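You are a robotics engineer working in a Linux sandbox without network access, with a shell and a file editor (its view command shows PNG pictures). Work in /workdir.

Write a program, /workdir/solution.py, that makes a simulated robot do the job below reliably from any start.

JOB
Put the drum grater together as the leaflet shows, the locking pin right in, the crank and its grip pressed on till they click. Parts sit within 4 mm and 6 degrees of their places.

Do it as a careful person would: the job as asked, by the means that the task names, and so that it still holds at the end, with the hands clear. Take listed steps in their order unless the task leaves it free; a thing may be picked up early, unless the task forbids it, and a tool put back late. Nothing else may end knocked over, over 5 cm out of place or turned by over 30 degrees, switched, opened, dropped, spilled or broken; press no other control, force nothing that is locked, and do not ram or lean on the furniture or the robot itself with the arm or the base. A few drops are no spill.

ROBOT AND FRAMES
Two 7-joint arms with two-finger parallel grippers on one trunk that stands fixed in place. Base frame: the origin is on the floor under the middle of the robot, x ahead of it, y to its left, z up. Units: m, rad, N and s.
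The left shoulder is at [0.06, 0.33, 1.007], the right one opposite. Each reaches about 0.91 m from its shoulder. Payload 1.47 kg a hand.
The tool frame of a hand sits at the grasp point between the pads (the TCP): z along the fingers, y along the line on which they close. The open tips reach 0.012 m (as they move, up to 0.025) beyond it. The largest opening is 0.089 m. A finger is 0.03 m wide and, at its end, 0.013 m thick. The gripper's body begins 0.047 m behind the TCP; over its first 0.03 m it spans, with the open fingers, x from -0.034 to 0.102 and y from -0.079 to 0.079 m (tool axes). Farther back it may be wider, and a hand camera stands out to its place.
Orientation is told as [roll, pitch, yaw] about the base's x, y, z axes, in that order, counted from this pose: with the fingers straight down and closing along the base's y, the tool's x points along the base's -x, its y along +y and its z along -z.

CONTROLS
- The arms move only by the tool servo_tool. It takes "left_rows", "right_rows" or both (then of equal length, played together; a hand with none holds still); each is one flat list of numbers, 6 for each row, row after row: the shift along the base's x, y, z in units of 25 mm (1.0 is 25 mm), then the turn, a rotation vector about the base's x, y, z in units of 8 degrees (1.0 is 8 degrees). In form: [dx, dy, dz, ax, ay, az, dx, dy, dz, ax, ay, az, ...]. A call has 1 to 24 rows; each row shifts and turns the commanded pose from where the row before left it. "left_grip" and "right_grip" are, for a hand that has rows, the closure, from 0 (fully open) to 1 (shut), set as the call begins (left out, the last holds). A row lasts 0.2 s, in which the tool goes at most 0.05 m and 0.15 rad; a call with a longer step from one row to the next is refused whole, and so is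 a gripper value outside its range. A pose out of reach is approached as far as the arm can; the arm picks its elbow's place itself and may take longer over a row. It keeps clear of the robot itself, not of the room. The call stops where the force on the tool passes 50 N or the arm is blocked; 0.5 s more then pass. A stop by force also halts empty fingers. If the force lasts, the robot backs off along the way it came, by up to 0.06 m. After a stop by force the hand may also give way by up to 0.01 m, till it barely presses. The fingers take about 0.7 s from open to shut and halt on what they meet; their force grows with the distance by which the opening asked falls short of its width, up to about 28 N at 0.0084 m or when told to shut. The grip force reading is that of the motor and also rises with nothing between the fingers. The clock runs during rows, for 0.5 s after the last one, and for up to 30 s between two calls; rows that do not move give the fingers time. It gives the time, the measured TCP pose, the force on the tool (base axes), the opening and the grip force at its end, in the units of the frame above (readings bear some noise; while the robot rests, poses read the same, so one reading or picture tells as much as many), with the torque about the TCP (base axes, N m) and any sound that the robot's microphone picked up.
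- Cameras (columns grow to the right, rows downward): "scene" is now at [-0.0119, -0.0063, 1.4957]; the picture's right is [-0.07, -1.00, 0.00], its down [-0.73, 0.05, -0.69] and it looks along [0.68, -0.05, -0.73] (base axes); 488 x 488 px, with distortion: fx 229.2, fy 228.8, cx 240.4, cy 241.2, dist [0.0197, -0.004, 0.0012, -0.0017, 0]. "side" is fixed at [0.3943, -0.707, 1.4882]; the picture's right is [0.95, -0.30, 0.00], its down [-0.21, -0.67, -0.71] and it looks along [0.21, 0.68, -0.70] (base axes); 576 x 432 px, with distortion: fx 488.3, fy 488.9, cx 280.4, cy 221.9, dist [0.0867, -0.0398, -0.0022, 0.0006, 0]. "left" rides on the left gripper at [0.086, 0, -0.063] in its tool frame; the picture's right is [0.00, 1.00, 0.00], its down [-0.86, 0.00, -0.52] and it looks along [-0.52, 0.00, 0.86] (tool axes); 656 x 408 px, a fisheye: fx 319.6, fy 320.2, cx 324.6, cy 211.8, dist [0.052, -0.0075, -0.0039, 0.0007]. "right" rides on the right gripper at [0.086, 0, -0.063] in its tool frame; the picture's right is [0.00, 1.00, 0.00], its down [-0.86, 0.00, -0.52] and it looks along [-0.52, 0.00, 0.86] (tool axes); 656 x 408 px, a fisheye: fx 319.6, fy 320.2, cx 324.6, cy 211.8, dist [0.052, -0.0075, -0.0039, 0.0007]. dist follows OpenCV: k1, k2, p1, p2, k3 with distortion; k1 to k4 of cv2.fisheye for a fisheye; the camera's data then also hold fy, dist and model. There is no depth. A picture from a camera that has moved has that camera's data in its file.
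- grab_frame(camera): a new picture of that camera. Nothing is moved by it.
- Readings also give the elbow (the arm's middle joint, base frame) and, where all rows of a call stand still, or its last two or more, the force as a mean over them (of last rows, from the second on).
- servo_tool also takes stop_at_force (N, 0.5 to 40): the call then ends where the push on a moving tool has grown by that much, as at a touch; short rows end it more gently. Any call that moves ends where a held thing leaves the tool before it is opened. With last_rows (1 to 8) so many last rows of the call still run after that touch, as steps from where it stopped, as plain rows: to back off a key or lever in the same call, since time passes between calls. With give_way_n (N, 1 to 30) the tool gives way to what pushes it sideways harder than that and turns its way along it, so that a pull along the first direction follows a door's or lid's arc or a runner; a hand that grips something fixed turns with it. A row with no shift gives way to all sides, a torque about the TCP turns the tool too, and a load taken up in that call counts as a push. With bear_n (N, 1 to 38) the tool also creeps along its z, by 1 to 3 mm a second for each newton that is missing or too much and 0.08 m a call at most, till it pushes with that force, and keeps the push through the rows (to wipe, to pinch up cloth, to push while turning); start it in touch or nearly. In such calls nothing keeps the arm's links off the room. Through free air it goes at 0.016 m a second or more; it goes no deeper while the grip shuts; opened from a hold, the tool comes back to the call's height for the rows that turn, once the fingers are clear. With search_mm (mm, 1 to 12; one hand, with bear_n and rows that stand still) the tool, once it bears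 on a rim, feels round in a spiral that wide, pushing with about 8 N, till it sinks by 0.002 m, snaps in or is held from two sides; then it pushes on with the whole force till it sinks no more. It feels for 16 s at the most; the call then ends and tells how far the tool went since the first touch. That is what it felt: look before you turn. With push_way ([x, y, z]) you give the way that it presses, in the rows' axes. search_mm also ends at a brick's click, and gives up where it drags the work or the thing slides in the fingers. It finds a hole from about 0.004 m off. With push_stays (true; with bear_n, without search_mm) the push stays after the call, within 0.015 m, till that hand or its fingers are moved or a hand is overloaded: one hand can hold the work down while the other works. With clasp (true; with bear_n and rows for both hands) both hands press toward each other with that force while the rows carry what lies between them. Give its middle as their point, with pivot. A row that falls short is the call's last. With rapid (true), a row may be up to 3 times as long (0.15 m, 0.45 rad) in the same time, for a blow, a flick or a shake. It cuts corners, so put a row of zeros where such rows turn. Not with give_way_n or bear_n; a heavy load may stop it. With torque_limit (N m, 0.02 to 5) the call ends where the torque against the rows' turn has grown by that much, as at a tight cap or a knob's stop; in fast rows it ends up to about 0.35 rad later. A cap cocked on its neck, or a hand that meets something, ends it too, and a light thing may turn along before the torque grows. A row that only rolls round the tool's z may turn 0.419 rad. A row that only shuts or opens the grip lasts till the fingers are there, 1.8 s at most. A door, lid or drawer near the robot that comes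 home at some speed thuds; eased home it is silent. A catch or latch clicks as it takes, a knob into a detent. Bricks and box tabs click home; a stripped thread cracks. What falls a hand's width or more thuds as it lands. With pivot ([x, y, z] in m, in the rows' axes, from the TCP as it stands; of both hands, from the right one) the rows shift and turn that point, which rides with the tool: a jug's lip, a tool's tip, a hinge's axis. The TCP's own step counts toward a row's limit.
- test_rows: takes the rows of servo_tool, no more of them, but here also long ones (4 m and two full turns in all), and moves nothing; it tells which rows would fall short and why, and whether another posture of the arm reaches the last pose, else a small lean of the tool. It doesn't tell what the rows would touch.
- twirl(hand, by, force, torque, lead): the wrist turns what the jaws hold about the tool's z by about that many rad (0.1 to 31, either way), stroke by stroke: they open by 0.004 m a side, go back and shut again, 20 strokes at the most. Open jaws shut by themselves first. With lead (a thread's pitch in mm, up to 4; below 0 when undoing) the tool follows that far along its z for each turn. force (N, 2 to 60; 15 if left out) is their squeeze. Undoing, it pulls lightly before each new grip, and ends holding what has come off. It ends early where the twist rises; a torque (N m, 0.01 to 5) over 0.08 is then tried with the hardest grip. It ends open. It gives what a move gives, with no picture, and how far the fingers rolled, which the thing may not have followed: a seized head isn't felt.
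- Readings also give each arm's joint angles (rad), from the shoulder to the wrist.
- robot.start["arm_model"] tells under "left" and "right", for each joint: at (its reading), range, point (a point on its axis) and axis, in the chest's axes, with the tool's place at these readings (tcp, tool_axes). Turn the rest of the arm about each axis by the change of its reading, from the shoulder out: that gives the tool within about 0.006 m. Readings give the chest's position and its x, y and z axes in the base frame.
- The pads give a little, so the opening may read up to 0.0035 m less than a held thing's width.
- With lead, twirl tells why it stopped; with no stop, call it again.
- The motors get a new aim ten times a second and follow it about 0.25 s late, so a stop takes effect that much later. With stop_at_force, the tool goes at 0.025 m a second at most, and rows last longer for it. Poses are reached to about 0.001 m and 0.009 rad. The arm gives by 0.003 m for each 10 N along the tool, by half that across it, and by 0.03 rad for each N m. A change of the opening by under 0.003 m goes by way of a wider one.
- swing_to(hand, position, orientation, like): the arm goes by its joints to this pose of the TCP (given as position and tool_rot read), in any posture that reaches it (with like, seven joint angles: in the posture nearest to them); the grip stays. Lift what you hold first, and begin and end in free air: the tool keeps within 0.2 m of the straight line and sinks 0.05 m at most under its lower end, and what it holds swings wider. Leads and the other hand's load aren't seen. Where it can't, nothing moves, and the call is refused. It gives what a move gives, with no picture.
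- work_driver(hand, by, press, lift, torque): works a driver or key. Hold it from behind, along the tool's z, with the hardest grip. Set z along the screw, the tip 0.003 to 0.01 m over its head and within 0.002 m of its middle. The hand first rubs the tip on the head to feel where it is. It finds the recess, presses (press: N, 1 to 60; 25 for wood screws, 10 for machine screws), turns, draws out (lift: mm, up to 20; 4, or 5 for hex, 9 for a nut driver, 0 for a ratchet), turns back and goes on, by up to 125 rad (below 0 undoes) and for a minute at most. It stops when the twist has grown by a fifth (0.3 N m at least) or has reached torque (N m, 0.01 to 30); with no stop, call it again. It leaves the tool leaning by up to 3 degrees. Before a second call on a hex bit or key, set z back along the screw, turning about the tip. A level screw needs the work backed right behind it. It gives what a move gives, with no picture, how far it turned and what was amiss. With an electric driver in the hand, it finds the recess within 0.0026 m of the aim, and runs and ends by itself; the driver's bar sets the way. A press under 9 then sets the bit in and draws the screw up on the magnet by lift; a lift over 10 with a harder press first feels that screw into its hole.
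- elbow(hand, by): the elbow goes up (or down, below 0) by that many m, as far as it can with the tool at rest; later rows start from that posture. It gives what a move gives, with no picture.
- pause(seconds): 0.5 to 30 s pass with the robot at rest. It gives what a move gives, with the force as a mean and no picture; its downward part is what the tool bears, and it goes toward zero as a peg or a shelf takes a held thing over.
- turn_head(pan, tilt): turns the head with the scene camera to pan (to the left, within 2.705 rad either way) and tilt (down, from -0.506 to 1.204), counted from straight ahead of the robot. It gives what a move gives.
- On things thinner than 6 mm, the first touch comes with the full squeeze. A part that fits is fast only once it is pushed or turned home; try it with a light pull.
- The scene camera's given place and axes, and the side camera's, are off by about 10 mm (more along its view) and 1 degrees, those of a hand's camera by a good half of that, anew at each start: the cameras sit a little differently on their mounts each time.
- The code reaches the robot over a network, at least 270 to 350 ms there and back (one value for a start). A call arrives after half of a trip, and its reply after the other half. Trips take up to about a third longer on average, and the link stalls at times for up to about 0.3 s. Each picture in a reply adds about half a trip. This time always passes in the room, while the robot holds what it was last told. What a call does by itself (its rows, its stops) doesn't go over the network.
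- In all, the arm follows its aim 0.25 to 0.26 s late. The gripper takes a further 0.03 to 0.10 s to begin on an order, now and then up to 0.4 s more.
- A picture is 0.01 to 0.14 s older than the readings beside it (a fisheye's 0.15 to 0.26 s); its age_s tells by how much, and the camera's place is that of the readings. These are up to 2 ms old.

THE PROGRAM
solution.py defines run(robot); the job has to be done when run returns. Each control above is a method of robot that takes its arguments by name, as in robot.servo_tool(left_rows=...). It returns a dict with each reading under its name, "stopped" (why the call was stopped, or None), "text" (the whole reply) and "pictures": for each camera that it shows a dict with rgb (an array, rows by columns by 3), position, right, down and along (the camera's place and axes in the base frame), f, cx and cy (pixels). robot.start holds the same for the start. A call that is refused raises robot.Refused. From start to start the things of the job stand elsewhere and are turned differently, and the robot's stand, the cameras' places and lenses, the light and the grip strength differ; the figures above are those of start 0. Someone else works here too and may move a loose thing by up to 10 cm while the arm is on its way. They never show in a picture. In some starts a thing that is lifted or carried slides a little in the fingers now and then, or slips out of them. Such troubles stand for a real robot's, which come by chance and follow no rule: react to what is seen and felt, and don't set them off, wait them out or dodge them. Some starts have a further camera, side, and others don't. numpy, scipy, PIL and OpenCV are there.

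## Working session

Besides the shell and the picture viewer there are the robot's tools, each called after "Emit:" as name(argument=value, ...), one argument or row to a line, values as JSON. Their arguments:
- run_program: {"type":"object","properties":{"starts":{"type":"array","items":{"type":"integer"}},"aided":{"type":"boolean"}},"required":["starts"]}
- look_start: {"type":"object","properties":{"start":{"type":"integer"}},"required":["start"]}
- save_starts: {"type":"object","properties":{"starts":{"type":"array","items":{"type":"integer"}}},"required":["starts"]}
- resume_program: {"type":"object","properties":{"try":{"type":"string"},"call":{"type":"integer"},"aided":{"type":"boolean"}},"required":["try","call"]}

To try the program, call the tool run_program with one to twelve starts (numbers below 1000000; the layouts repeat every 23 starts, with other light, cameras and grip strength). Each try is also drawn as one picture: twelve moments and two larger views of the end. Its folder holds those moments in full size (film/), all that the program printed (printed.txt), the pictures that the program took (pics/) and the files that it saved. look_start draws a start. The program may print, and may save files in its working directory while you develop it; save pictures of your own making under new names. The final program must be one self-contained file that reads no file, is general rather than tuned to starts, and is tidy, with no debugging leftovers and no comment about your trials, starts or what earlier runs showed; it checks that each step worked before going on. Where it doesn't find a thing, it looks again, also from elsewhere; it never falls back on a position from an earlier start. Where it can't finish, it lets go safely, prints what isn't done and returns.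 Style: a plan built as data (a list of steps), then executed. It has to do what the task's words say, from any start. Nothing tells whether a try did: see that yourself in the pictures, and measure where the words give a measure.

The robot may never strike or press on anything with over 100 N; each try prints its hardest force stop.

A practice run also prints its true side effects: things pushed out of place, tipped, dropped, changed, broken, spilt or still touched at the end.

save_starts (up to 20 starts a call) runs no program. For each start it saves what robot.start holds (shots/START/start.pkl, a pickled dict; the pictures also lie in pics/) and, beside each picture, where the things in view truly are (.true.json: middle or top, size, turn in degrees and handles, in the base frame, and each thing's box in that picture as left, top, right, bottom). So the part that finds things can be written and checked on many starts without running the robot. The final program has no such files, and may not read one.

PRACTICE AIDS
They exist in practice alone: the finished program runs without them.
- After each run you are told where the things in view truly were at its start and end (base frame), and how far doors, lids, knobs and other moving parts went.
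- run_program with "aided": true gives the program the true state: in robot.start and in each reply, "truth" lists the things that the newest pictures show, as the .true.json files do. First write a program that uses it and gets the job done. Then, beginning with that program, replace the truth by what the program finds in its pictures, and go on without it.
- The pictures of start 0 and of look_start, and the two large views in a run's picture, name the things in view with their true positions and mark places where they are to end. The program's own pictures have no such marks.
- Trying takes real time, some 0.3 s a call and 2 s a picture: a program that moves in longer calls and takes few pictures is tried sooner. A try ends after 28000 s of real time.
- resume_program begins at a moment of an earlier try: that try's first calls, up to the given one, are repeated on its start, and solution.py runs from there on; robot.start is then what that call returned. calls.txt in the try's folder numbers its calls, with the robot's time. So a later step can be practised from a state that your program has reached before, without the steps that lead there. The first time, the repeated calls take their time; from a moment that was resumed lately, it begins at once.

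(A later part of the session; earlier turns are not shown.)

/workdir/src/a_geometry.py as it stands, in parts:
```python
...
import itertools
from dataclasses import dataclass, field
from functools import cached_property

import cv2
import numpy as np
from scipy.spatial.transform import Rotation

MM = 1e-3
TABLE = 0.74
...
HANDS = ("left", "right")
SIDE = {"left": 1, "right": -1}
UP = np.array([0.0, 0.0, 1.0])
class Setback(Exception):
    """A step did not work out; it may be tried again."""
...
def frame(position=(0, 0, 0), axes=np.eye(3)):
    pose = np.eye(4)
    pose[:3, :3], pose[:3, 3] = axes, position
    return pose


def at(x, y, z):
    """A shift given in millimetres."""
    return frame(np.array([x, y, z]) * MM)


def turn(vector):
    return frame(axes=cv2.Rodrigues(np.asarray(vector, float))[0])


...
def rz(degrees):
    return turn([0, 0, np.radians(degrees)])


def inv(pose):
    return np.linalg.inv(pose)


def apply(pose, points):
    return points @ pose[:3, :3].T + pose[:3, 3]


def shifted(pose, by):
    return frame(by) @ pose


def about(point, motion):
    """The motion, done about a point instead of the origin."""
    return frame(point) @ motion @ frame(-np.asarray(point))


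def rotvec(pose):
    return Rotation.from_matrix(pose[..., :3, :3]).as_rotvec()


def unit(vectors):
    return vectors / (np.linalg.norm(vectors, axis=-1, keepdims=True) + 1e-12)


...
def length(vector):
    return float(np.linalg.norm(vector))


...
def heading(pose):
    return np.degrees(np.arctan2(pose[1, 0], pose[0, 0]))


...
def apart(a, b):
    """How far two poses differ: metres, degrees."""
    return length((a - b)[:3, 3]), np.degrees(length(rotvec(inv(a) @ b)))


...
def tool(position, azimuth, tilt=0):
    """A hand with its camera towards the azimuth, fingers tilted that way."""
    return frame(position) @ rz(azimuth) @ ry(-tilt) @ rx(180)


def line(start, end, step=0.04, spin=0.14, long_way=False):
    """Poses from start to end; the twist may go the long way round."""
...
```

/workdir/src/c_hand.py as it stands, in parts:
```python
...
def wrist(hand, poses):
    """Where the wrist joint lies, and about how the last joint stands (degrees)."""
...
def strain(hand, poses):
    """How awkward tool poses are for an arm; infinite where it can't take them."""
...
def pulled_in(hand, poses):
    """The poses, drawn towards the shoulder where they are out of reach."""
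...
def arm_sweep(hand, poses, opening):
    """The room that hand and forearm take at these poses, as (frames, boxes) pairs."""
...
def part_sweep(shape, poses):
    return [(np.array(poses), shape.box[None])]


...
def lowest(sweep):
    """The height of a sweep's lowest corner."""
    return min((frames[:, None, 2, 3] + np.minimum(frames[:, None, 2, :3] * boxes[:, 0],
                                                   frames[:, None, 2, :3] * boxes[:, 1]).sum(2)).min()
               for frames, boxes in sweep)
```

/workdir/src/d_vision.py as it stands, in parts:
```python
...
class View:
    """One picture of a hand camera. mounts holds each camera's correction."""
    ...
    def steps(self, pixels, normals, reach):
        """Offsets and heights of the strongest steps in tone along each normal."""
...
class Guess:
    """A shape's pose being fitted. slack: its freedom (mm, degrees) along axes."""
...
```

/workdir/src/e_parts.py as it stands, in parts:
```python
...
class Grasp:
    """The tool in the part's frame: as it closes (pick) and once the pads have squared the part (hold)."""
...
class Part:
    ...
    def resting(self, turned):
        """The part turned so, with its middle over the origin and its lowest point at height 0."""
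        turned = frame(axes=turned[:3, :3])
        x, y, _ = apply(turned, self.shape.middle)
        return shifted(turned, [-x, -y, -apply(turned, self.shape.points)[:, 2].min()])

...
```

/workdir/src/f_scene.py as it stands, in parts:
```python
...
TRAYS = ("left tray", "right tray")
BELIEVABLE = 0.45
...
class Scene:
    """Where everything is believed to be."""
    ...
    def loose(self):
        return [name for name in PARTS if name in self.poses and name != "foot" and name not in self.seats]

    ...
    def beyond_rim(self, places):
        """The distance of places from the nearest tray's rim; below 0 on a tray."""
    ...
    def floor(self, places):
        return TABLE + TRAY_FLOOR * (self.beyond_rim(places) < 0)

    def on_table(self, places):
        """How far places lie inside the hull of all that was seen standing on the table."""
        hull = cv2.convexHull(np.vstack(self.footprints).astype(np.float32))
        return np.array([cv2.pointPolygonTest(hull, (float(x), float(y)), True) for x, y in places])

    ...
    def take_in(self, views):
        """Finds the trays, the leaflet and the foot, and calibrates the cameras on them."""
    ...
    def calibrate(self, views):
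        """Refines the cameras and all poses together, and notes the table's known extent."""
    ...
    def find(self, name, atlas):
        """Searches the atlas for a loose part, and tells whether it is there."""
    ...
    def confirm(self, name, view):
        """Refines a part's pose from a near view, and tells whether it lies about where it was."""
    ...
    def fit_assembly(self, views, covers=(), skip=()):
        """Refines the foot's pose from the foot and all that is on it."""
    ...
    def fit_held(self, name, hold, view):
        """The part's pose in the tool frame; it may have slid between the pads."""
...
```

```bash
cd /workdir; cat > src/g_rig.py <<'E'
# --------------------------------------------------------------------- rig

FINGERS_DOWN = np.diag([-1.0, 1.0, -1.0])


class Rig:
    """The robot's controls in terms of poses. aim is each hand's commanded pose."""

    def __init__(self, robot):
        self.robot, self.reading, self.clicked = robot, robot.start, False
        self.aim = {hand: self.pose(hand) for hand in HANDS}
        self.mounts = {hand: np.eye(4) for hand in HANDS}

    def pose(self, hand):
        turned = Rotation.from_euler("xyz", self.reading[hand + "_tool_rot"]).as_matrix()
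        return frame(self.reading[hand + "_position"], turned @ FINGERS_DOWN)

    def opening(self, hand):
        return min(OPEN, max(0, self.reading[hand + "_grip_width"]))

    def twist(self, hand):
        return np.degrees(self.reading[hand + "_joint angles"][6])

    def force(self, hand):
        return np.array(self.reading[hand + "_ft_force"])

    def call(self, control, **arguments):
        """Runs a control, and tells whether it was stopped early."""
        try:
            self.reading = getattr(self.robot, control)(**arguments)
        except self.robot.Refused as refusal:
            raise Setback(f"{control} was refused: {refusal}") from None
        self.clicked |= any(text.startswith("heard") and ("snap" in text or "click" in text)
                            for text in self.reading["text"].splitlines())
        return self.reading["stopped"]

    def rows(self, hand, poses):
        return [float(value) for before, after in zip([self.aim[hand], *poses], poses)
                for value in np.r_[(after - before)[:3, 3] / 0.025, rotvec(after @ inv(before)) / np.radians(8)]]

    def follow(self, paths, opening=None, **options):
        """Plays a path for each given hand together, and tells why they stopped, if they did."""
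        count = max(len(poses) for poses in paths.values())
        paths = {hand: [*poses, *[poses[-1]] * (count - len(poses))] for hand, poses in paths.items()}
        if opening is not None:
            options.update({hand + "_grip": float(np.clip(1 - opening / OPEN, 0, 1)) for hand in paths})
        for first in range(0, count, 24):
            piece = {hand: poses[first:first + 24] for hand, poses in paths.items()}
            stopped = self.call("servo_tool", **{hand + "_rows": self.rows(hand, piece[hand]) for hand in piece},
                                **options)
            yielding = stopped or "bear_n" in options or "give_way_n" in options
            for hand in piece:
                self.aim[hand] = self.pose(hand) if yielding else piece[hand][-1]
            if stopped and "left the tool" in stopped:
                raise Setback("the part slipped out of the fingers")
            if stopped:
                return stopped
        return None

    def go(self, hand, goal, step=0.02, **options):
        return self.follow({hand: line(self.aim[hand], goal, step)}, **options)

    def stay(self, hand, rows=1, **options):
        return self.follow({hand: [self.aim[hand]] * rows}, **options)

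    def reaches(self, hand, poses):
        picked = np.unique(np.linspace(0, len(poses) - 1, 24).round().astype(int))
        try:
            reply = self.robot.test_rows(**{hand + "_rows": self.rows(hand, [poses[i] for i in picked])})
        except self.robot.Refused:
            return False
        return "fall short" not in reply["text"]

    def unwind(self, hand, pose):
        """Takes the pose by the joints, in the arm's plain elbow-up posture."""
        angles = Rotation.from_matrix(pose[:3, :3] @ FINGERS_DOWN).as_euler("xyz")
        self.call("swing_to", hand=hand, position=pose[:3, 3].tolist(), orientation=angles.tolist(),
                  like=[0, 0, 0, 1.8, 0, 1.2, float(np.radians(wrist(hand, pose)[1]))])
        self.aim[hand] = self.pose(hand)

    def look(self, *hands):
        """A view from each given hand, once the arms have settled."""
        self.call("pause", seconds=0.5)
        views = []
        for hand in hands:
            self.aim[hand] = self.pose(hand)
            views.append(self.view(hand, self.robot.grab_frame(camera=hand)))
        return views

    def view(self, hand, reply):
        return View(reply["pictures"][hand], hand, self.pose(hand), self.opening(hand), self.mounts)


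E
cat > src/h_planner.py <<'E'
# ----------------------------------------------------------------- planner

STANDOFF = 65
LIFT = 0.02
BLOCKER_COST = 6


@dataclass
class Move:
    """A hand's way of taking a part to a target; entry leads from there back to where it lines up."""
    part: str
    hand: str
    grasp: Grasp
    target: np.ndarray
    entry: np.ndarray
    cost: float
    blockers: set
    sweep: list
    final: bool = False


def backed(poses, millimetres):
    return poses @ at(0, 0, -millimetres)


def worst_strain(hand, *poses):
    return np.max([strain(hand, each) for each in poses], 0)


class Planner:
    """Chooses hands, grasps, spots and routes that are in reach and clear of everything."""

    def __init__(self, scene):
        self.scene = scene
        self.failures = Counter()

    def hits(self, sweep, clouds, close=()):
        """The things that a sweep comes too near; those named close may be passed narrowly."""
        def margin(name):
            return MM * (1.2 if name in close else 15 if name == "leaflet" else 3 if name in TRAYS else 6)
        return {name for name, cloud in clouds.items() if gap(sweep, cloud, margin(name)) < margin(name)}

    def scrapes(self, hand, pose, width):
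        return lowest(arm_sweep(hand, [pose], width)) < self.scene.floor(pose[:2, 3]) + MM

    def pick_sweep(self, hand, pose, grasp):
        return (arm_sweep(hand, [backed(pose, back) for back in (STANDOFF, 40, 20, 0)], grasp.opening)
                + arm_sweep(hand, [shifted(pose, UP * LIFT)], grasp.width))

    def choose(self, name, pose, targets, prices, entry, hands=HANDS, fixed=(), accept=None, holding=None):
        """The cheapest move of a part from a pose (or from a hand that is holding it) to one of the targets."""
        part, scene = PARTS[name], self.scene
        clouds = scene.clouds(skip=[name])
        movable = set(scene.loose()) - {name, *fixed}
        grasps, options = [holding] if holding else part.grasps, []
        for hand in hands:
            if holding:
                costs, holds, twists = np.zeros(1), holding.hold[None], np.zeros(1)
            else:
                picks, holds = pose @ part.picks, part.holds
                costs = part.costs + worst_strain(hand, picks, backed(picks, STANDOFF), shifted(picks, UP * LIFT))
                costs += [4 * self.failures[hand, id(grasp)] for grasp in grasps]
                twists = wrist(hand, picks)[1]
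            usable = np.argsort(costs)[:min(150, np.isfinite(costs).sum())]
            places = targets @ holds[usable, None]
            total = (costs[usable, None] + prices + 0.003 * np.abs(wrist(hand, places)[1] - twists[usable, None])
                     + worst_strain(hand, places, shifted(places, entry), backed(places, 40)))
            options += [(total[g, t], hand, usable[g], t) for g in range(len(usable))
                        for t in np.argsort(total[g])[:40] if np.isfinite(total[g, t])]

        @cache
        def picking(hand, g):
            if holding:
                return set(), []
            grasp, tool_pose = grasps[g], pose @ grasps[g].pick
            sweep = self.pick_sweep(hand, tool_pose, grasp)
            if self.scrapes(hand, tool_pose, grasp.width) or gap(sweep[:2], apply(pose, part.shape.cloud)) < MM:
                return {name}, []
            return self.hits(sweep, clouds), sweep

        acceptable = cache(lambda t: accept is None or accept(targets[t]))
        best, tried = None, 0
        for cost, hand, g, t in sorted(options):
            if (best and cost >= best.cost) or tried > 250:
                break
            blockers, sweep = picking(hand, g)
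            place = targets[t] @ grasps[g].hold
            if not blockers <= movable or (best and cost + BLOCKER_COST * len(blockers) >= best.cost):
                continue
            tried += 1
            way_in = [shifted(place, entry * share) for share in (0, 0.2, 0.45, 0.7, 1)]
            way_in += [shifted(way_in[-1], UP * 0.04), backed(place, 20), backed(place, 45)]
            arm = arm_sweep(hand, way_in, grasps[g].width + MM)
            load = part_sweep(part.shape, np.array(way_in[:6]) @ inv(grasps[g].hold))
            blockers = (blockers | self.hits(arm, clouds, close=["foot", *scene.seats])
                        | self.hits(load, {other: clouds[other] for other in scene.loose() if other != name}))
            cost += BLOCKER_COST * len(blockers)
            if (blockers <= movable and (not best or cost < best.cost)
                    and not self.scrapes(hand, place, grasps[g].width) and acceptable(t)):
                best = Move(name, hand, grasps[g], targets[t], entry, cost, blockers, sweep + arm + load)
        return best

    def seat(self, step):
        return self.scene.pose(step.on) @ step.seat

    def to_seat(self, step, pose):
        """The move that takes a part from this pose straight to its seat."""
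        entry = self.scene.poses["foot"][:3, :3] @ step.way * -step.run * MM
        move = self.choose(step.part, pose, self.seat(step) @ np.array(PARTS[step.part].twins), 0, entry, step.hands)
        return move and replace(move, final=True)

    def spots(self, name, rest, keep_out):
        """Free poses on the table or a tray for a part, with a price for each."""
        scene = self.scene
        cloud = apply(rest, SHAPES[name].cloud)
        spread = np.hypot(cloud[:, 0], cloud[:, 1])
        base = spread[cloud[:, 2] < 0.012].max()
        places = np.mgrid[0.42:0.8:0.025, -0.55:0.56:0.025].reshape(2, -1).T
        taken = [points[:, :2] for points in scene.clouds(skip=[name, *TRAYS]).values()]
        room = cKDTree(np.vstack(taken + scene.cradles)).query(places)[0] - spread.max()
        prices = (2 * np.maximum(1 - room / 0.09, 0) ** 2 + 8 * np.maximum(places[:, 0] - 0.62, 0)
                  + 2 * np.linalg.norm(places - scene.poses[name][:2, 3], axis=1))
        free = (room > 0.02) & (np.abs(scene.beyond_rim(places)) > base + 0.008) & (scene.on_table(places) > base)
        outline = np.vstack([apply(rz(yaw), cloud[::7]) for yaw in range(0, 360, 45)])
        found = []
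        for i in sorted(np.flatnonzero(free), key=prices.__getitem__):
            spot = np.r_[places[i], scene.floor(places[i])]
            if len(found) < 30 and all(length(spot - other) > 0.03 for other, _ in found) \
                    and gap(keep_out, outline + spot) > 0.015:
                found.append((spot, prices[i]))
        return [(frame(spot) @ rz(yaw) @ rest, price) for spot, price in found for yaw in range(0, 360, 30)]

    def to_spot(self, name, rests, keep_out=(), pose=None, **options):
        """The move that sets a part down somewhere free."""
        spots = [spot for rest in rests for spot in self.spots(name, rest, keep_out)]
        if not spots:
            return None
        targets, prices = (np.array(column) for column in zip(*spots))
        return self.choose(name, self.scene.poses[name] if pose is None else pose, targets, prices, UP * 0.025,
                           **options)

    def unblocking(self, move, keep_out=(), fixed=()):
        """The move itself if nothing is in its way, else one that clears the way for it."""
        if not move.blockers:
            return move
        name, keep_out, fixed = min(move.blockers), [*keep_out, *move.sweep], [*fixed, move.part]
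        aside = self.to_spot(name, [PARTS[name].resting(self.scene.poses[name])], keep_out, fixed=fixed)
        if aside is None:
            raise Setback(f"the {name} is in the way of the {move.part} and can't be moved")
        return self.unblocking(aside, keep_out, fixed)

    def next_move(self, step):
        """The next move towards seating a part: to its seat, or to where it can be taken anew."""
        name = step.part

        def handy(target):
            onward = self.to_seat(step, target)
            return onward is not None and onward.cost < 12

        move = (self.to_seat(step, self.scene.poses[name])
                or self.to_spot(name, [PARTS[name].rests[0][0]], accept=handy))
        if move is None:
            raise Setback(f"no grasp takes the {name} to its place")
        return self.unblocking(move)

    def awkwardness(self, feet, steps):
        """How hard the assembly is for the arms with the foot at these poses."""
        total = np.zeros(len(feet))
        for step in steps:
            part = PARTS[step.part]
            seat = step.seat if step.on == "foot" else next(s.seat for s in steps if s.part == step.on) @ step.seat
            tools = (seat @ np.array(part.twins)[:, None] @ part.holds[part.costs == 0]).reshape(-1, 4, 4)
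            tools = tools[tools[:, 2, 2] < -0.85]
            lined_up = shifted(tools, np.multiply(step.way, -step.run * MM))
            for hand in step.hands:
                cost = worst_strain(hand, *(feet[:, None] @ each for each in (tools, lined_up, backed(tools, 40))))
                total += np.minimum(cost.min(1), 12 if len(step.hands) > 1 else 100) / len(step.hands)
        return total

    def work_spots(self, steps):
        """Poses for the foot between the trays, best first, each with its cost."""
        scene, now = self.scene, self.scene.poses["foot"]
        middle = np.mean([scene.poses[name][1, 3] for name in TRAYS])
        feet = [frame([x, middle + y, TABLE]) @ rz(yaw) for x in np.arange(0.48, 0.72, 0.02)
                for y in np.arange(-0.06, 0.061, 0.02) for yaw in (-110, -100, -90, -80, -70)]
        outline = SHAPES["foot"].lofts[0][0]
        feet = [pose for pose in feet if scene.on_table(apply(pose, outline[::3])[:, :2]).min() > -0.005
                and scene.beyond_rim(apply(pose, outline)[:, :2]).min() > 0.02]
        costs = self.awkwardness(np.array([now] + feet), steps)
        costs[1:] += [4 + 3 * apart(now, pose)[0] + abs(heading(pose) + 90) / 30 for pose in feet]
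        return sorted(zip(costs, [now] + feet), key=lambda spot: spot[0])

    def foot_move(self, steps):
        """The move that slides the foot to a work spot, and its path; None if it stands well."""
        scene, now = self.scene, self.scene.poses["foot"]
        spots = self.work_spots(steps)
        if spots[0][1] is now:
            return None, []
        clouds, movable = scene.clouds(skip=["foot"]), set(scene.loose())
        outline, best = SHAPES["foot"].lofts[0][0], (None, [])
        for grasps in (KEYS, PARTS["foot"].grasps):
            for cost, goal in spots[:25]:
                if grasps is not KEYS:
                    goal = frame(goal[:3, 3], now[:3, :3])
                for via in (goal, frame(goal[:3, 3], now[:3, :3]), frame(now[:3, 3], goal[:3, :3])):
                    path = np.array([now] + line(now, via, 0.008, 0.08) + line(via, goal, 0.008, 0.08))
                    rims = np.vstack([apply(pose, outline) for pose in path[2:]])[:, :2]
                    if scene.beyond_rim(rims).min() < min(0.008, scene.beyond_rim(apply(now, outline)[:, :2]).min()):
                        continue
                    price = cost + 0.01 * len(path)
                    for hand, grasp in itertools.product(HANDS, grasps):
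                        tools = path @ grasp.hold
                        total = price + grasp.cost + 4 * self.failures[hand, id(grasp)] + worst_strain(
                            hand, tools, backed(tools, STANDOFF)).max()
                        if (total >= (best[0].cost if best[0] else np.inf)
                                or np.abs(np.unwrap(wrist(hand, tools)[1], period=360)).max() > 160
                                or grasps is not KEYS and gap(self.pick_sweep(hand, tools[0], grasp)[:2],
                                                              apply(now, SHAPES["foot"].cloud)) < MM):
                            continue
                        sweep = arm_sweep(hand, tools[::3], grasp.opening) + part_sweep(SHAPES["foot"], path[2::2])
                        blockers = self.hits(sweep, clouds) - set(TRAYS)
                        total += BLOCKER_COST * len(blockers)
                        if blockers <= movable and (not best[0] or total < best[0].cost):
                            best = Move("foot", hand, grasp, goal, UP, total, blockers, sweep, True), path
            if best[0]:
                return best
        raise Setback("the foot can't be brought within reach")

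    def routes(self, hand, start, twist, goal, opening, load=None):
        """Paths over the things on the table, the one that suits the wrist first."""
        name, hold = load or (None, None)
        clouds = self.scene.clouds(skip=[name]).values()

        def clearance(poses):
            sweep = arm_sweep(hand, poses, opening) + (part_sweep(SHAPES[name], poses @ hold) if load else [])
            return min([gap(sweep, cloud) for cloud in clouds] + [lowest(sweep) - TABLE])

        def route(long_way):
            tries = []
            for height in np.arange(max(start[2, 3], goal[2, 3], 0 if load else TABLE + 0.16), 1.25, 0.025):
                up, over = (shifted(pose, UP * (height - pose[2, 3])) for pose in (start, goal))
                legs = [pulled_in(hand, leg) for leg in (
                    line(start, up, 0.025), line(up, over, 0.04, 0.135, long_way), line(over, goal, 0.02))]
                room = min(clearance(legs[1]) - 0.02, clearance(np.concatenate([legs[0], legs[2]])) - 0.004)
                tries.append((room - 0.01 * height, np.concatenate(legs)))
                if room > 0 or len(tries) > 8:
                    break
            poses = max(tries, key=lambda tried: tried[0])[1]
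            return [pose for before, after in zip([start, *poses], poses) for pose in line(before, after, 0.048, 0.145)]

        short = route(False)
        twists = np.unwrap([twist, *wrist(hand, np.array(short))[1]], period=360)
        if abs(twists[-1]) < 184:
            yield short
        if abs(twists[-1]) > 165:
            yield route(True)
        if abs(twists[-1]) >= 184:
            yield short


E
cat > src/i_job.py <<'E'
# --------------------------------------------------------------------- job

@dataclass
class Step:
    """One picture of the leaflet.

    seat: where the part ends, in the frame of the part it goes on; way: how it goes in, in the foot's axes;
    run and mouth: mm before the seat where it lines up and where it may first touch;
    force: the push (N) it may take; brace: a part that the other hand holds meanwhile.
    """
    part: str
    action: str = "insert"
    seat: np.ndarray = None
    on: str = "foot"
    way: tuple = (0, 0, -1)
    run: float = 0
    mouth: float = 0
    force: float = 10
    hands: tuple = HANDS
    click: bool = False
    brace: str = None
    finish: str = None


PLAN = [
    Step("foot", "slide"),
    Step("tub", seat=at(-58, 0, 16), run=40, mouth=6),
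    Step("column", seat=at(24, 0, 16), run=44, mouth=28),
    Step("housing", seat=at(24, 0, 80), run=48, mouth=32),
    Step("pin", seat=at(24, -15, 95.5) @ rz(90), way=(0, 1, 0), run=72, mouth=47, force=7),
    Step("drum", seat=at(24.3, 0, 146.3), way=(1, 0, 0), run=126, mouth=82, force=8, hands=("left",)),
    Step("crank", seat=at(95, 0, 115.3), way=(-1, 0, 0), run=37, mouth=21, force=18, hands=("right",),
         click=True, brace="drum"),
    Step("grip", seat=at(20.4, 0, -31), on="crank", way=(-1, 0, 0), run=38, mouth=22, hands=("right",),
         click=True, finish="hang_crank"),
    Step("hopper", seat=at(24, 0, 187), run=30, mouth=13),
    Step("pusher", seat=at(24, 0, 168), run=68, mouth=33),
]
STEPS = {step.part: step for step in PLAN}
ATTEMPTS = 5


def seeing(position, azimuth, tilt):
    """The tool pose that puts the hand's camera at this position."""
    pose = tool((0, 0, 0), azimuth, tilt)
    return shifted(pose, position - (pose @ CAMERA)[:3, 3])


SURVEY = [{hand: seeing(np.array([x, y * SIDE[hand], 1.11]), azimuth * SIDE[hand], tilt) for hand in HANDS}
          for x, y, azimuth, tilt in ((0.56, 0.15, -90, 31), (0.72, 0.15, -25, 35),
                                      (0.72, 0.42, 5, 35), (0.50, 0.42, 15, 35))]
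HOME = SURVEY[-1]


def other(hand):
    return HANDS[1 - HANDS.index(hand)]


class Job:
    """Carries out the steps. loads maps a hand to the part it holds and that part's pose in the tool frame."""

    def __init__(self, robot):
        self.rig = Rig(robot)
        self.scene = Scene(self.rig.mounts)
        self.planner = Planner(self.scene)
        self.loads = {}
        self.first_views = [self.rig.view(hand, robot.start) for hand in HANDS]

    # moving about

    def route(self, hand, goal, opening, then=()):
        rig = self.rig
        for poses in self.planner.routes(hand, rig.aim[hand], rig.twist(hand), goal, max(opening, rig.opening(hand)),
                                         self.loads.get(hand)):
            if rig.reaches(hand, [*poses, *then]):
                return poses
        return None

    def checked_route(self, hand, goal, opening, then=()):
        """A route that the arm can follow, if need be after unwinding it at the side."""
        poses = self.route(hand, goal, opening, then)
        if poses is None:
            aside = np.array([0.45, 0.33 * SIDE[hand], 1.05])
            retreat = self.route(hand, frame(aside, self.rig.aim[hand][:3, :3]), opening)
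            if retreat:
                self.rig.follow({hand: retreat})
            else:
                self.rig.go(hand, pulled_in(hand, shifted(self.rig.aim[hand], UP * 0.1)))
            self.rig.unwind(hand, tool(aside, SIDE[hand] * np.clip(wrist(hand, goal)[1], -140, 140)))
            poses = self.route(hand, goal, opening, then)
        if poses is None:
            raise Setback(f"the {hand} arm can't get there")
        return poses

    def travel(self, goals, opening=None, then=()):
        """Takes hands to their goals over everything on the table."""
        paths = {hand: self.checked_route(hand, goal, opening or 0, then) for hand, goal in goals.items()}
        stopped = self.rig.follow(paths, opening)
        for hand, goal in goals.items():
            metres, degrees = apart(self.rig.pose(hand), goal)
            if stopped or metres > 0.02 or degrees > 6:
                raise Setback(f"the {hand} hand did not arrive: {stopped}")
            if hand in self.loads and self.rig.opening(hand) < 4 * MM:
                raise Setback("the part slipped out of the fingers")

    def go_home(self, *hands):
        away = [hand for hand in hands if apart(self.rig.aim[hand], HOME[hand])[0] > 0.02]
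        for hand in away:
            self.travel({hand: HOME[hand]})

    # looking

    def survey(self):
        """Looks the whole table over with both hands and finds all that is not yet assembled."""
        scene, views = self.scene, self.first_views
        self.first_views = []
        for goals in SURVEY:
            self.travel(goals, OPEN)
            views += self.rig.look(*HANDS)
        first = not scene.poses
        if not scene.seats:
            scene.take_in(views)
        atlas = scene.atlas(views)
        for name in PARTS:
            if name != "foot" and name not in scene.seats:
                scene.find(name, atlas)
        if first:
            scene.calibrate(views)

    # handling parts

    def approach(self, move):
        """Brings the hand over the part, and tells whether the part still lies as the move expects."""
        self.go_home(other(move.hand))
        goal = self.scene.poses[move.part] @ move.grasp.pick
        self.travel({move.hand: backed(goal, STANDOFF)}, move.grasp.opening, [goal])
        return self.scene.confirm(move.part, *self.rig.look(move.hand))

    def close_on(self, hand, name, goal, grasp):
        """Goes down on a part and shuts the fingers on it."""
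        rig = self.rig
        start = backed(goal, STANDOFF - 10)
        blocked = rig.follow({hand: line(rig.aim[hand], start, 0.005, 0.04) + line(start, goal, 0.005)},
                             stop_at_force=10)
        if not blocked:
            rig.stay(hand, opening=0)
            if abs(rig.opening(hand) - grasp.width) < 4 * MM + 0.15 * (grasp.opening - grasp.width):
                return
            rig.stay(hand, opening=grasp.opening)
        rig.go(hand, backed(rig.aim[hand], STANDOFF))
        raise Setback(f"the fingers did not get round the {name}")

    def pick(self, move):
        rig, goal = self.rig, self.scene.poses[move.part] @ move.grasp.pick
        self.close_on(move.hand, move.part, goal, move.grasp)
        missed = (inv(rig.pose(move.hand)) @ goal)[:3, 3] * [1, 0, 1]
        self.loads[move.hand] = move.part, frame(missed) @ inv(move.grasp.hold)
        rig.go(move.hand, shifted(rig.aim[move.hand], UP * LIFT), 0.007)

    def line_up(self, move, target_now):
        """Carries the part before its target and corrects by sight; gives the tool's goal."""
        hand, name, rig = move.hand, move.part, self.rig
        for _ in range(3):
            view, = rig.look(hand)
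            hold, score = self.scene.fit_held(name, self.loads[hand][1], view)
            if score < 0.33:
                raise Setback(f"the {name} can't be made out in the fingers")
            self.loads[hand] = name, hold
            if move.final:
                self.scene.fit_assembly([view], covers=[(name, view.tool @ hold)])
            goal = target_now() @ inv(hold)
            metres, degrees = apart(rig.aim[hand], shifted(goal, move.entry))
            if metres < 5 * MM and degrees < 4:
                break
            rig.go(hand, shifted(goal, move.entry), 0.005)
        return goal

    def carry(self, move):
        goal = move.target @ inv(self.loads[move.hand][1])
        self.travel({move.hand: shifted(goal, move.entry)}, then=[goal])

    def push(self, hand, goal, entry, mouth, beyond, force):
        """Feeds the part in, slowly where it may touch; gives how many mm it ended short of the goal."""
        rig, left, poses = self.rig, length(entry) / MM, []
        way = -unit(entry)
        while left > -beyond:
            left = max(-beyond, left - (2 if abs(left - mouth) < 7 or left < 8 else 5))
            poses.append(shifted(goal, -way * left * MM))
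        rig.follow({hand: line(rig.aim[hand], shifted(goal, entry), 0.003, 0.03) + poses}, stop_at_force=force)
        return (goal - rig.pose(hand))[:3, 3] @ way / MM

    def release(self, hand):
        """Opens as far as there is room, and draws back along the fingers."""
        rig, scene = self.rig, self.scene
        name, _ = self.loads.pop(hand)
        clouds = scene.clouds(skip=[name]).values()
        for room in (16, 11, 6.5):
            opening = min(OPEN, rig.opening(hand) + room * MM)
            sweep = arm_sweep(hand, [backed(rig.aim[hand], back) for back in (0, 20, 40)], opening)
            if min(gap(sweep, cloud) for cloud in clouds) > 2 * MM:
                break
        rig.stay(hand, opening=opening)
        clear = backed(rig.aim[hand], 35)
        rig.follow({hand: line(rig.aim[hand], clear, 0.008) + line(clear, pulled_in(hand, backed(clear, 30)), 0.015)})

    def set_down(self, move):
        """Puts the held part on its spot."""
        self.carry(move)
        goal = self.line_up(move, lambda: move.target)
        self.push(move.hand, goal, move.entry, 0, 3, 5)
        self.scene.poses[move.part], self.scene.views[move.part] = move.target, []
        self.release(move.hand)

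    def fetch(self, next_move):
        """Makes moves until the final one has its part under the hand."""
        for _ in range(12):
            move = next_move()
            if move is None:
                return None
            self.planner.failures[move.hand, id(move.grasp)] += 1
            still_there = self.approach(move)
            if still_there and move.part != "foot":
                self.pick(move)
            self.planner.failures[move.hand, id(move.grasp)] -= 1
            if still_there and move.final:
                return move
            if still_there:
                self.set_down(move)
        raise Setback("the parts keep being in the way")

    # the steps

    def slide(self, step):
        """Slides the foot to where both arms can work on it, tub side to the left."""
        rig, scene, paths = self.rig, self.scene, []

        def next_move():
            move, paths[:] = self.planner.foot_move(PLAN[1:])
            return move and self.planner.unblocking(move)

        for _ in range(4):
            move = self.fetch(next_move)
            if move is None:
                return
            hand, grasp, goal = move.hand, move.grasp, scene.poses["foot"] @ move.grasp.hold
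            if grasp.width:
                self.close_on(hand, "foot", goal, grasp)
            else:
                self.key_in(hand, goal)
            start = rig.aim[hand] @ inv(paths[0] @ grasp.hold)
            rig.follow({hand: [shifted(pose @ grasp.hold, (start @ pose - pose)[:3, 3] * UP) for pose in paths]})
            rig.stay(hand, 3, give_way_n=2)
            scene.poses["foot"] = rig.pose(hand) @ inv(grasp.hold)
            scene.poses["foot"] = frame([*scene.poses["foot"][:2, 3], TABLE]) @ rz(heading(scene.poses["foot"]))
            rig.stay(hand, opening=grasp.opening)
            rig.go(hand, backed(rig.aim[hand], 35), 0.005)
            rig.go(hand, backed(rig.aim[hand], 55), opening=OPEN)
            scene.refit_foot(*rig.look(hand))
        raise Setback("the foot would not slide to its spot")

    def key_in(self, hand, goal):
        """Sets the shut fingers into the foot's socket, like a square key."""
        rig = self.rig
        rig.go(hand, backed(goal, 26), 0.005, stop_at_force=10)
        rig.stay(hand, 5, bear_n=15, search_mm=3)
        if rig.pose(hand)[2, 3] > goal[2, 3] + 4 * MM:
            rig.go(hand, backed(goal, STANDOFF))
            raise Setback("the fingers did not enter the foot's socket")
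        rig.go(hand, backed(rig.aim[hand], 4), 0.002)

    def insert(self, step):
        """Fetches a part and pushes it home."""
        rig, scene, planner = self.rig, self.scene, self.planner
        if step.part not in scene.poses:
            raise Setback(f"the {step.part} was not found")
        move = self.fetch(lambda: planner.next_move(step))
        hand, twin = move.hand, inv(planner.seat(step)) @ move.target
        self.carry(move)
        if step.brace:
            self.brace(other(hand), step.brace)
        for _ in range(3):
            goal = self.line_up(move, lambda: planner.seat(step) @ twin)
            if self.home_in(step, hand, goal, move.entry):
                break
            rig.go(hand, shifted(goal, move.entry), 0.005)
        else:
            raise Setback(f"the {step.part} would not go in")
        scene.seats[step.part] = inv(scene.poses["foot"]) @ planner.seat(step) @ (twin if step.brace else np.eye(4))
        if step.finish:
            getattr(self, step.finish)(hand)
        for holder in (hand, other(hand)):
            if holder in self.loads:
                self.release(holder)
        self.inspect(step, hand)

    def home_in(self, step, hand, goal, entry):
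        """Pushes the lined-up part in, feeling for the hole if it catches; tells whether it is home."""
        rig, way = self.rig, -unit(entry)
        rig.clicked = False
        short = self.push(hand, goal, entry, step.mouth, 1.5, step.force)
        if short > 2.5 and not rig.clicked:
            rig.stay(hand, 3, bear_n=step.force, search_mm=4, push_way=way.tolist())
            short = (goal - rig.pose(hand))[:3, 3] @ way / MM
        if step.click and not rig.clicked and short < 2.5:
            rig.go(hand, shifted(rig.aim[hand], way * 5 * MM), 0.001, stop_at_force=step.force)
        return rig.clicked if step.click else short < 2.5

    def brace(self, hand, name):
        """Takes hold of a seated part, so that it stays while another is pressed on it."""
        grasp = PARTS[name].grasps[0]
        goal = self.scene.pose(name) @ grasp.hold
        self.travel({hand: backed(goal, STANDOFF)}, grasp.opening, [goal])
        self.rig.look(hand)
        self.close_on(hand, name, goal, grasp)
        self.loads[hand] = name, inv(grasp.hold)

    def hang_crank(self, hand):
        """Turns the crank straight down by its grip, and tugs on it: that tests both catches and draws the drum home."""
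        rig, scene = self.rig, self.scene
        foot, crank = scene.poses["foot"], scene.seats["crank"]
        hub, outward = apply(foot @ crank, HUB), foot[:3, 0]
        degrees = np.degrees(np.arctan2(crank[1, 2], crank[2, 2]))
        start = rig.aim[hand]
        grip = (start @ self.loads[hand][1])[:3, 3]
        poses = []
        for share in np.linspace(0, 1, int(abs(degrees) / 3) + 2):
            moved = apply(about(hub, turn(outward * np.radians(degrees * share))), grip)
            poses.append(shifted(about(grip, turn(outward * np.radians(np.clip(degrees, -25, 25) * share))) @ start,
                                 moved - grip))
        rig.follow({hand: poses}, stop_at_force=12)
        held = rig.go(hand, shifted(rig.aim[hand], outward * 0.014), 0.001, stop_at_force=4)
        scene.seats["crank"] = STEPS["crank"].seat
        scene.seats["grip"] = STEPS["crank"].seat @ STEPS["grip"].seat
        rig.go(hand, shifted(rig.aim[hand], -outward * 0.002), 0.001)

    def inspect(self, step, hand):
        """Looks whether the part sits as it should."""
        rig, scene = self.rig, self.scene
        views = rig.look(hand)
        if step.brace:
            self.go_home(other(hand))
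            views = []
            for y, azimuth in ((-45, -25), (45, 25)):
                self.travel({hand: scene.poses["foot"] @ seeing(np.array([215, y, 240]) * MM, azimuth, -12)}, OPEN)
                views += rig.look(hand)
        if not scene.sits(step.part, views):
            del scene.seats[step.part]
            raise Setback(f"the {step.part} does not sit right")

    # setbacks

    def let_go(self):
        """Puts down or lets go of whatever the hands hold."""
        for hand in HANDS:
            if hand not in self.loads:
                continue
            name, hold = self.loads[hand]
            if self.rig.opening(hand) < 4 * MM:
                del self.loads[hand]
            elif name in self.scene.seats:
                self.release(hand)
        for hand, (name, hold) in list(self.loads.items()):
            holding = Grasp(inv(hold), inv(hold), self.rig.opening(hand), OPEN, 0)
            move = self.planner.to_spot(name, [rest for rest, _ in PARTS[name].rests], hands=[hand], holding=holding,
                                        fixed=self.scene.loose())
            self.carry(move)
            self.push(hand, move.target @ inv(hold), move.entry, 0, 15, 5)
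            self.release(hand)

    def attempt(self, step):
        """Does a step; after a setback it lets go, looks the table over again and tries anew."""
        for tries in range(ATTEMPTS):
            try:
                if tries or not self.scene.poses:
                    self.let_go()
                    self.survey()
                getattr(self, step.action)(step)
                return True
            except Setback as setback:
                print(f"Setback with the {step.part}: {setback}")
        return False


def run(robot):
    job = Job(robot)
    left = list(PLAN)
    while left and job.attempt(left[0]):
        left.pop(0)
    try:
        job.let_go()
        job.go_home(*HANDS)
    except Setback as setback:
        print(f"Could not clear the hands: {setback}")
    print("Not done: " + ", ".join(step.part for step in left) if left else "The grater is put together.")
E
python - <<'E'
p='/workdir/src/a_geometry.py'; s=open(p).read()
s=s.replace("from dataclasses import dataclass, field\nfrom functools import cached_property\n","from collections import Counter\nfrom dataclasses import dataclass, field, replace\nfrom functools import cache, cached_property\n").replace("from scipy.spatial.transform","from scipy.spatial import cKDTree\nfrom scipy.spatial.transform")
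open(p,'w').write(s)
p='/workdir/src/f_scene.py'; s=open(p).read()
s=s.rstrip('\n')+'''

    def refit_foot(self, view):
        """Finds the foot again after it was slid to about where it is believed to be."""
        near = [self.poses["foot"] @ about([0.024, 0, 0], rz(yaw)) for yaw in (0, -6, 6)]
        guesses = [Guess(SHAPES["foot"], pose, [view]) for pose in near]
        fit(guesses, (8, 6, 4, 3, 2, 1.3, 1))
        best = max(guesses, key=lambda guess: guess.score)
        if best.score < BELIEVABLE - 0.05:
            raise Setback("the foot is not where it was slid to")
        self.poses["foot"], self.views["foot"] = best.pose, [view]

    def sits(self, name, views):
        """Whether a part shows in its seat; the crank, which turns freely, is followed to where it hangs."""
        part, seat = PARTS[name], self.seats[name]
        covers = self.fit_assembly(views, covers=[(name, self.pose(name))] * (name != "crank"), skip=[name])
        foot, covers = self.poses["foot"], apply(self.poses["foot"], covers.shape.triangles)
        if name == "crank":
            guesses = [Guess(part.shape, foot @ seat @ twin, views, (4, 0.5, 0.5, 10, 0.5, 0.5), foot[:3, :3], covers, HUB)
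                       for twin in part.twins]
            fit(guesses, (6, 4))
            guesses = sorted(guesses, key=lambda guess: -guess.score)[:4]
        else:
            guesses = [Guess(part.shape, foot @ seat, views, (1.5, 1.5, 1.5, 1.5, 1.5, 1.5), foot[:3, :3], covers)]
        fit(guesses, (4, 3, 2, 1.3, 1))
        best = max(guesses, key=lambda guess: guess.score)
        if name == "crank":
            self.seats[name] = inv(foot) @ best.pose
            return best.score > 0.35 and length(best.centre - apply(foot @ seat, HUB)) < 7 * MM
        return best.score > 0.35 and length(best.centre - apply(foot @ seat, part.shape.middle)) < 4 * MM


'''
open(p,'w').write(s)
E
cd dev; sed -i 's/\[a-f\]_\*/[a-i]_*/' vis.py; cat > t15.py <<'E'
from vis import *
def show(m):
    P=S.poses[m.part]@m.grasp.pick; Q=m.target@m.grasp.hold
    f=lambda T:f'{np.degrees(np.arccos(-T[2,2])):.0f}/{wrist(m.hand,T)[1]:.0f}/{length(wrist(m.hand,T)[0]-SHOULDER[m.hand])*1e3:.0f}'
    return f"{m.part[:3]}{'' if m.final else '*'} {m.hand[0]} c{m.cost:.1f} {f(P)}>{f(Q)}"+(' ROLL' if apart(m.grasp.pick,m.grasp.hold)[1]>1 else '')
for s in map(int,sys.argv[1:]):
    poses,fp,cr,M=pickle.load(open(f'/tmp/scene{s}.pkl','rb')); S=Scene(M); S.poses,S.footprints,S.cradles=poses,fp,cr; PL=Planner(S); out=[]; t=time.time()
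    try:
        for k in range(8):
            m,path=PL.foot_move(PLAN[1:])
            if m is None: break
            m=PL.unblocking(m); out.append(show(m)+(f' [{m.target[:2,3]} {heading(m.target):.0f} {len(path)} {"pinch" if m.grasp.width else ""}]' if m.final else '')); S.poses[m.part]=m.target
        for st in PLAN[1:]:
            for k in range(6):
                m=PL.next_move(st)
                if not m.final or m.cost>4: out.append(show(m))
                S.poses[m.part]=m.target
                if m.final: S.seats[st.part]=inv(S.poses['foot'])@PL.seat(st); break
    except Setback as e: out.append('FAIL '+str(e))
    print(s%23,f'{time.time()-t:.0f}s',' | '.join(out),flush=True)
E
export OPENBLAS_NUM_THREADS=1; (python t15.py $(seq 23 33) > /tmp/a.txt 2>&1 &  python t15.py $(seq 34 45) > /tmp/b.txt 2>&1; wait); cat /tmp/a.txt /tmp/b.txt
```

```text
0 11s foo r c12.0 0/39/603>0/-60/572 [[0.62 0.02] -90 36 ] | tub l c9.2 24/94/611>0/24/540 ROLL | hou* l c6.9 45/-1/612>45/44/289
1 3s foo r c12.3 0/-150/555>0/23/557 [[ 0.64 -0.05] -90 41 ] | tub l c10.7 24/-84/617>0/-150/575 ROLL | hou r c6.4 45/-54/633>45/35/412
2 3s foo r c10.4 0/-48/581>0/121/488 [[ 0.54 -0.01] -90 38 ] | hou r c4.8 45/124/611>45/108/428
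3 7s foo r c12.0 0/56/627>0/116/506 [[ 0.58 -0.05] -90 30 ]
4 1s 
5 3s foo r c9.7 0/95/476>0/-58/441 [[ 0.5  -0.04] -90 36 ]
6 3s foo l c9.7 0/18/542>0/-52/481 [[0.5  0.01] -90 19 ] | pus* r c1.2 0/-131/394>0/-134/464
7 6s foo r c10.3 0/-145/476>0/24/449 [[ 0.54 -0.09] -90 40 ] | pus* r c1.4 0/-49/482>0/-44/393 | pus* r c1.0 0/136/393>0/133/390 | hop r c4.4 30/-74/640>30/-73/440
8 13s foo r c10.9 15/-27/596>15/-17/418 [[ 0.54 -0.01] -132 28 pinch] | cra r c8.2 12/-180/412>0/-110/451 ROLL | pus* r c1.2 0/-91/458>0/-81/465
9 8s foo r c10.7 0/114/542>0/38/510 [[ 0.58 -0.03] -100 23 ] | hou* l c7.9 45/27/641>45/27/450
10 3s foo r c9.9 0/113/486>0/28/424 [[ 0.5  -0.07] -90 22 ] | tub r c4.1 30/-45/625>30/51/361 | hop* r c1.2 0/-12/444>0/-1/485
11 2s 
12 2s pus* r c1.1 0/-18/472>0/-18/501
13 3s foo r c10.2 0/145/487>0/26/457 [[ 0.54 -0.08] -90 29 ]
14 4s hou r c8.5 12/-68/610>0/103/618 ROLL | hop r c13.6 50/-52/626>45/-84/588 ROLL
15 16s foo l c11.3 15/-23/588>15/-16/451 [[0.58 0.11] -38 21 pinch] | hop r c5.3 30/-106/639>30/-99/611
16 13s col* l c1.0 0/144/419>0/135/385 | foo l c11.8 0/119/634>0/36/446 [[0.48 0.05] -90 34 ]
17 1s 
18 1s 
19 1s 
20 3s foo l c10.3 0/-135/565>0/35/513 [[0.54 0.01] -90 37 ] | tub l c6.5 12/80/598>0/28/471 ROLL
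21 4s foo l c9.7 0/-117/491>0/43/501 [[ 0.48 -0.04] -90 35 ] | pus* r c1.2 0/-49/430>0/-60/345
22 64s hou* r c1.3 0/11/427>0/24/375 | foo r c12.2 30/-0/586>30/2/350 [[ 0.54 -0.14] 20 32 pinch] | foo l c12.5 0/-27/604>0/-133/625 [[ 0.54 -0.16] -90 29 ]
```

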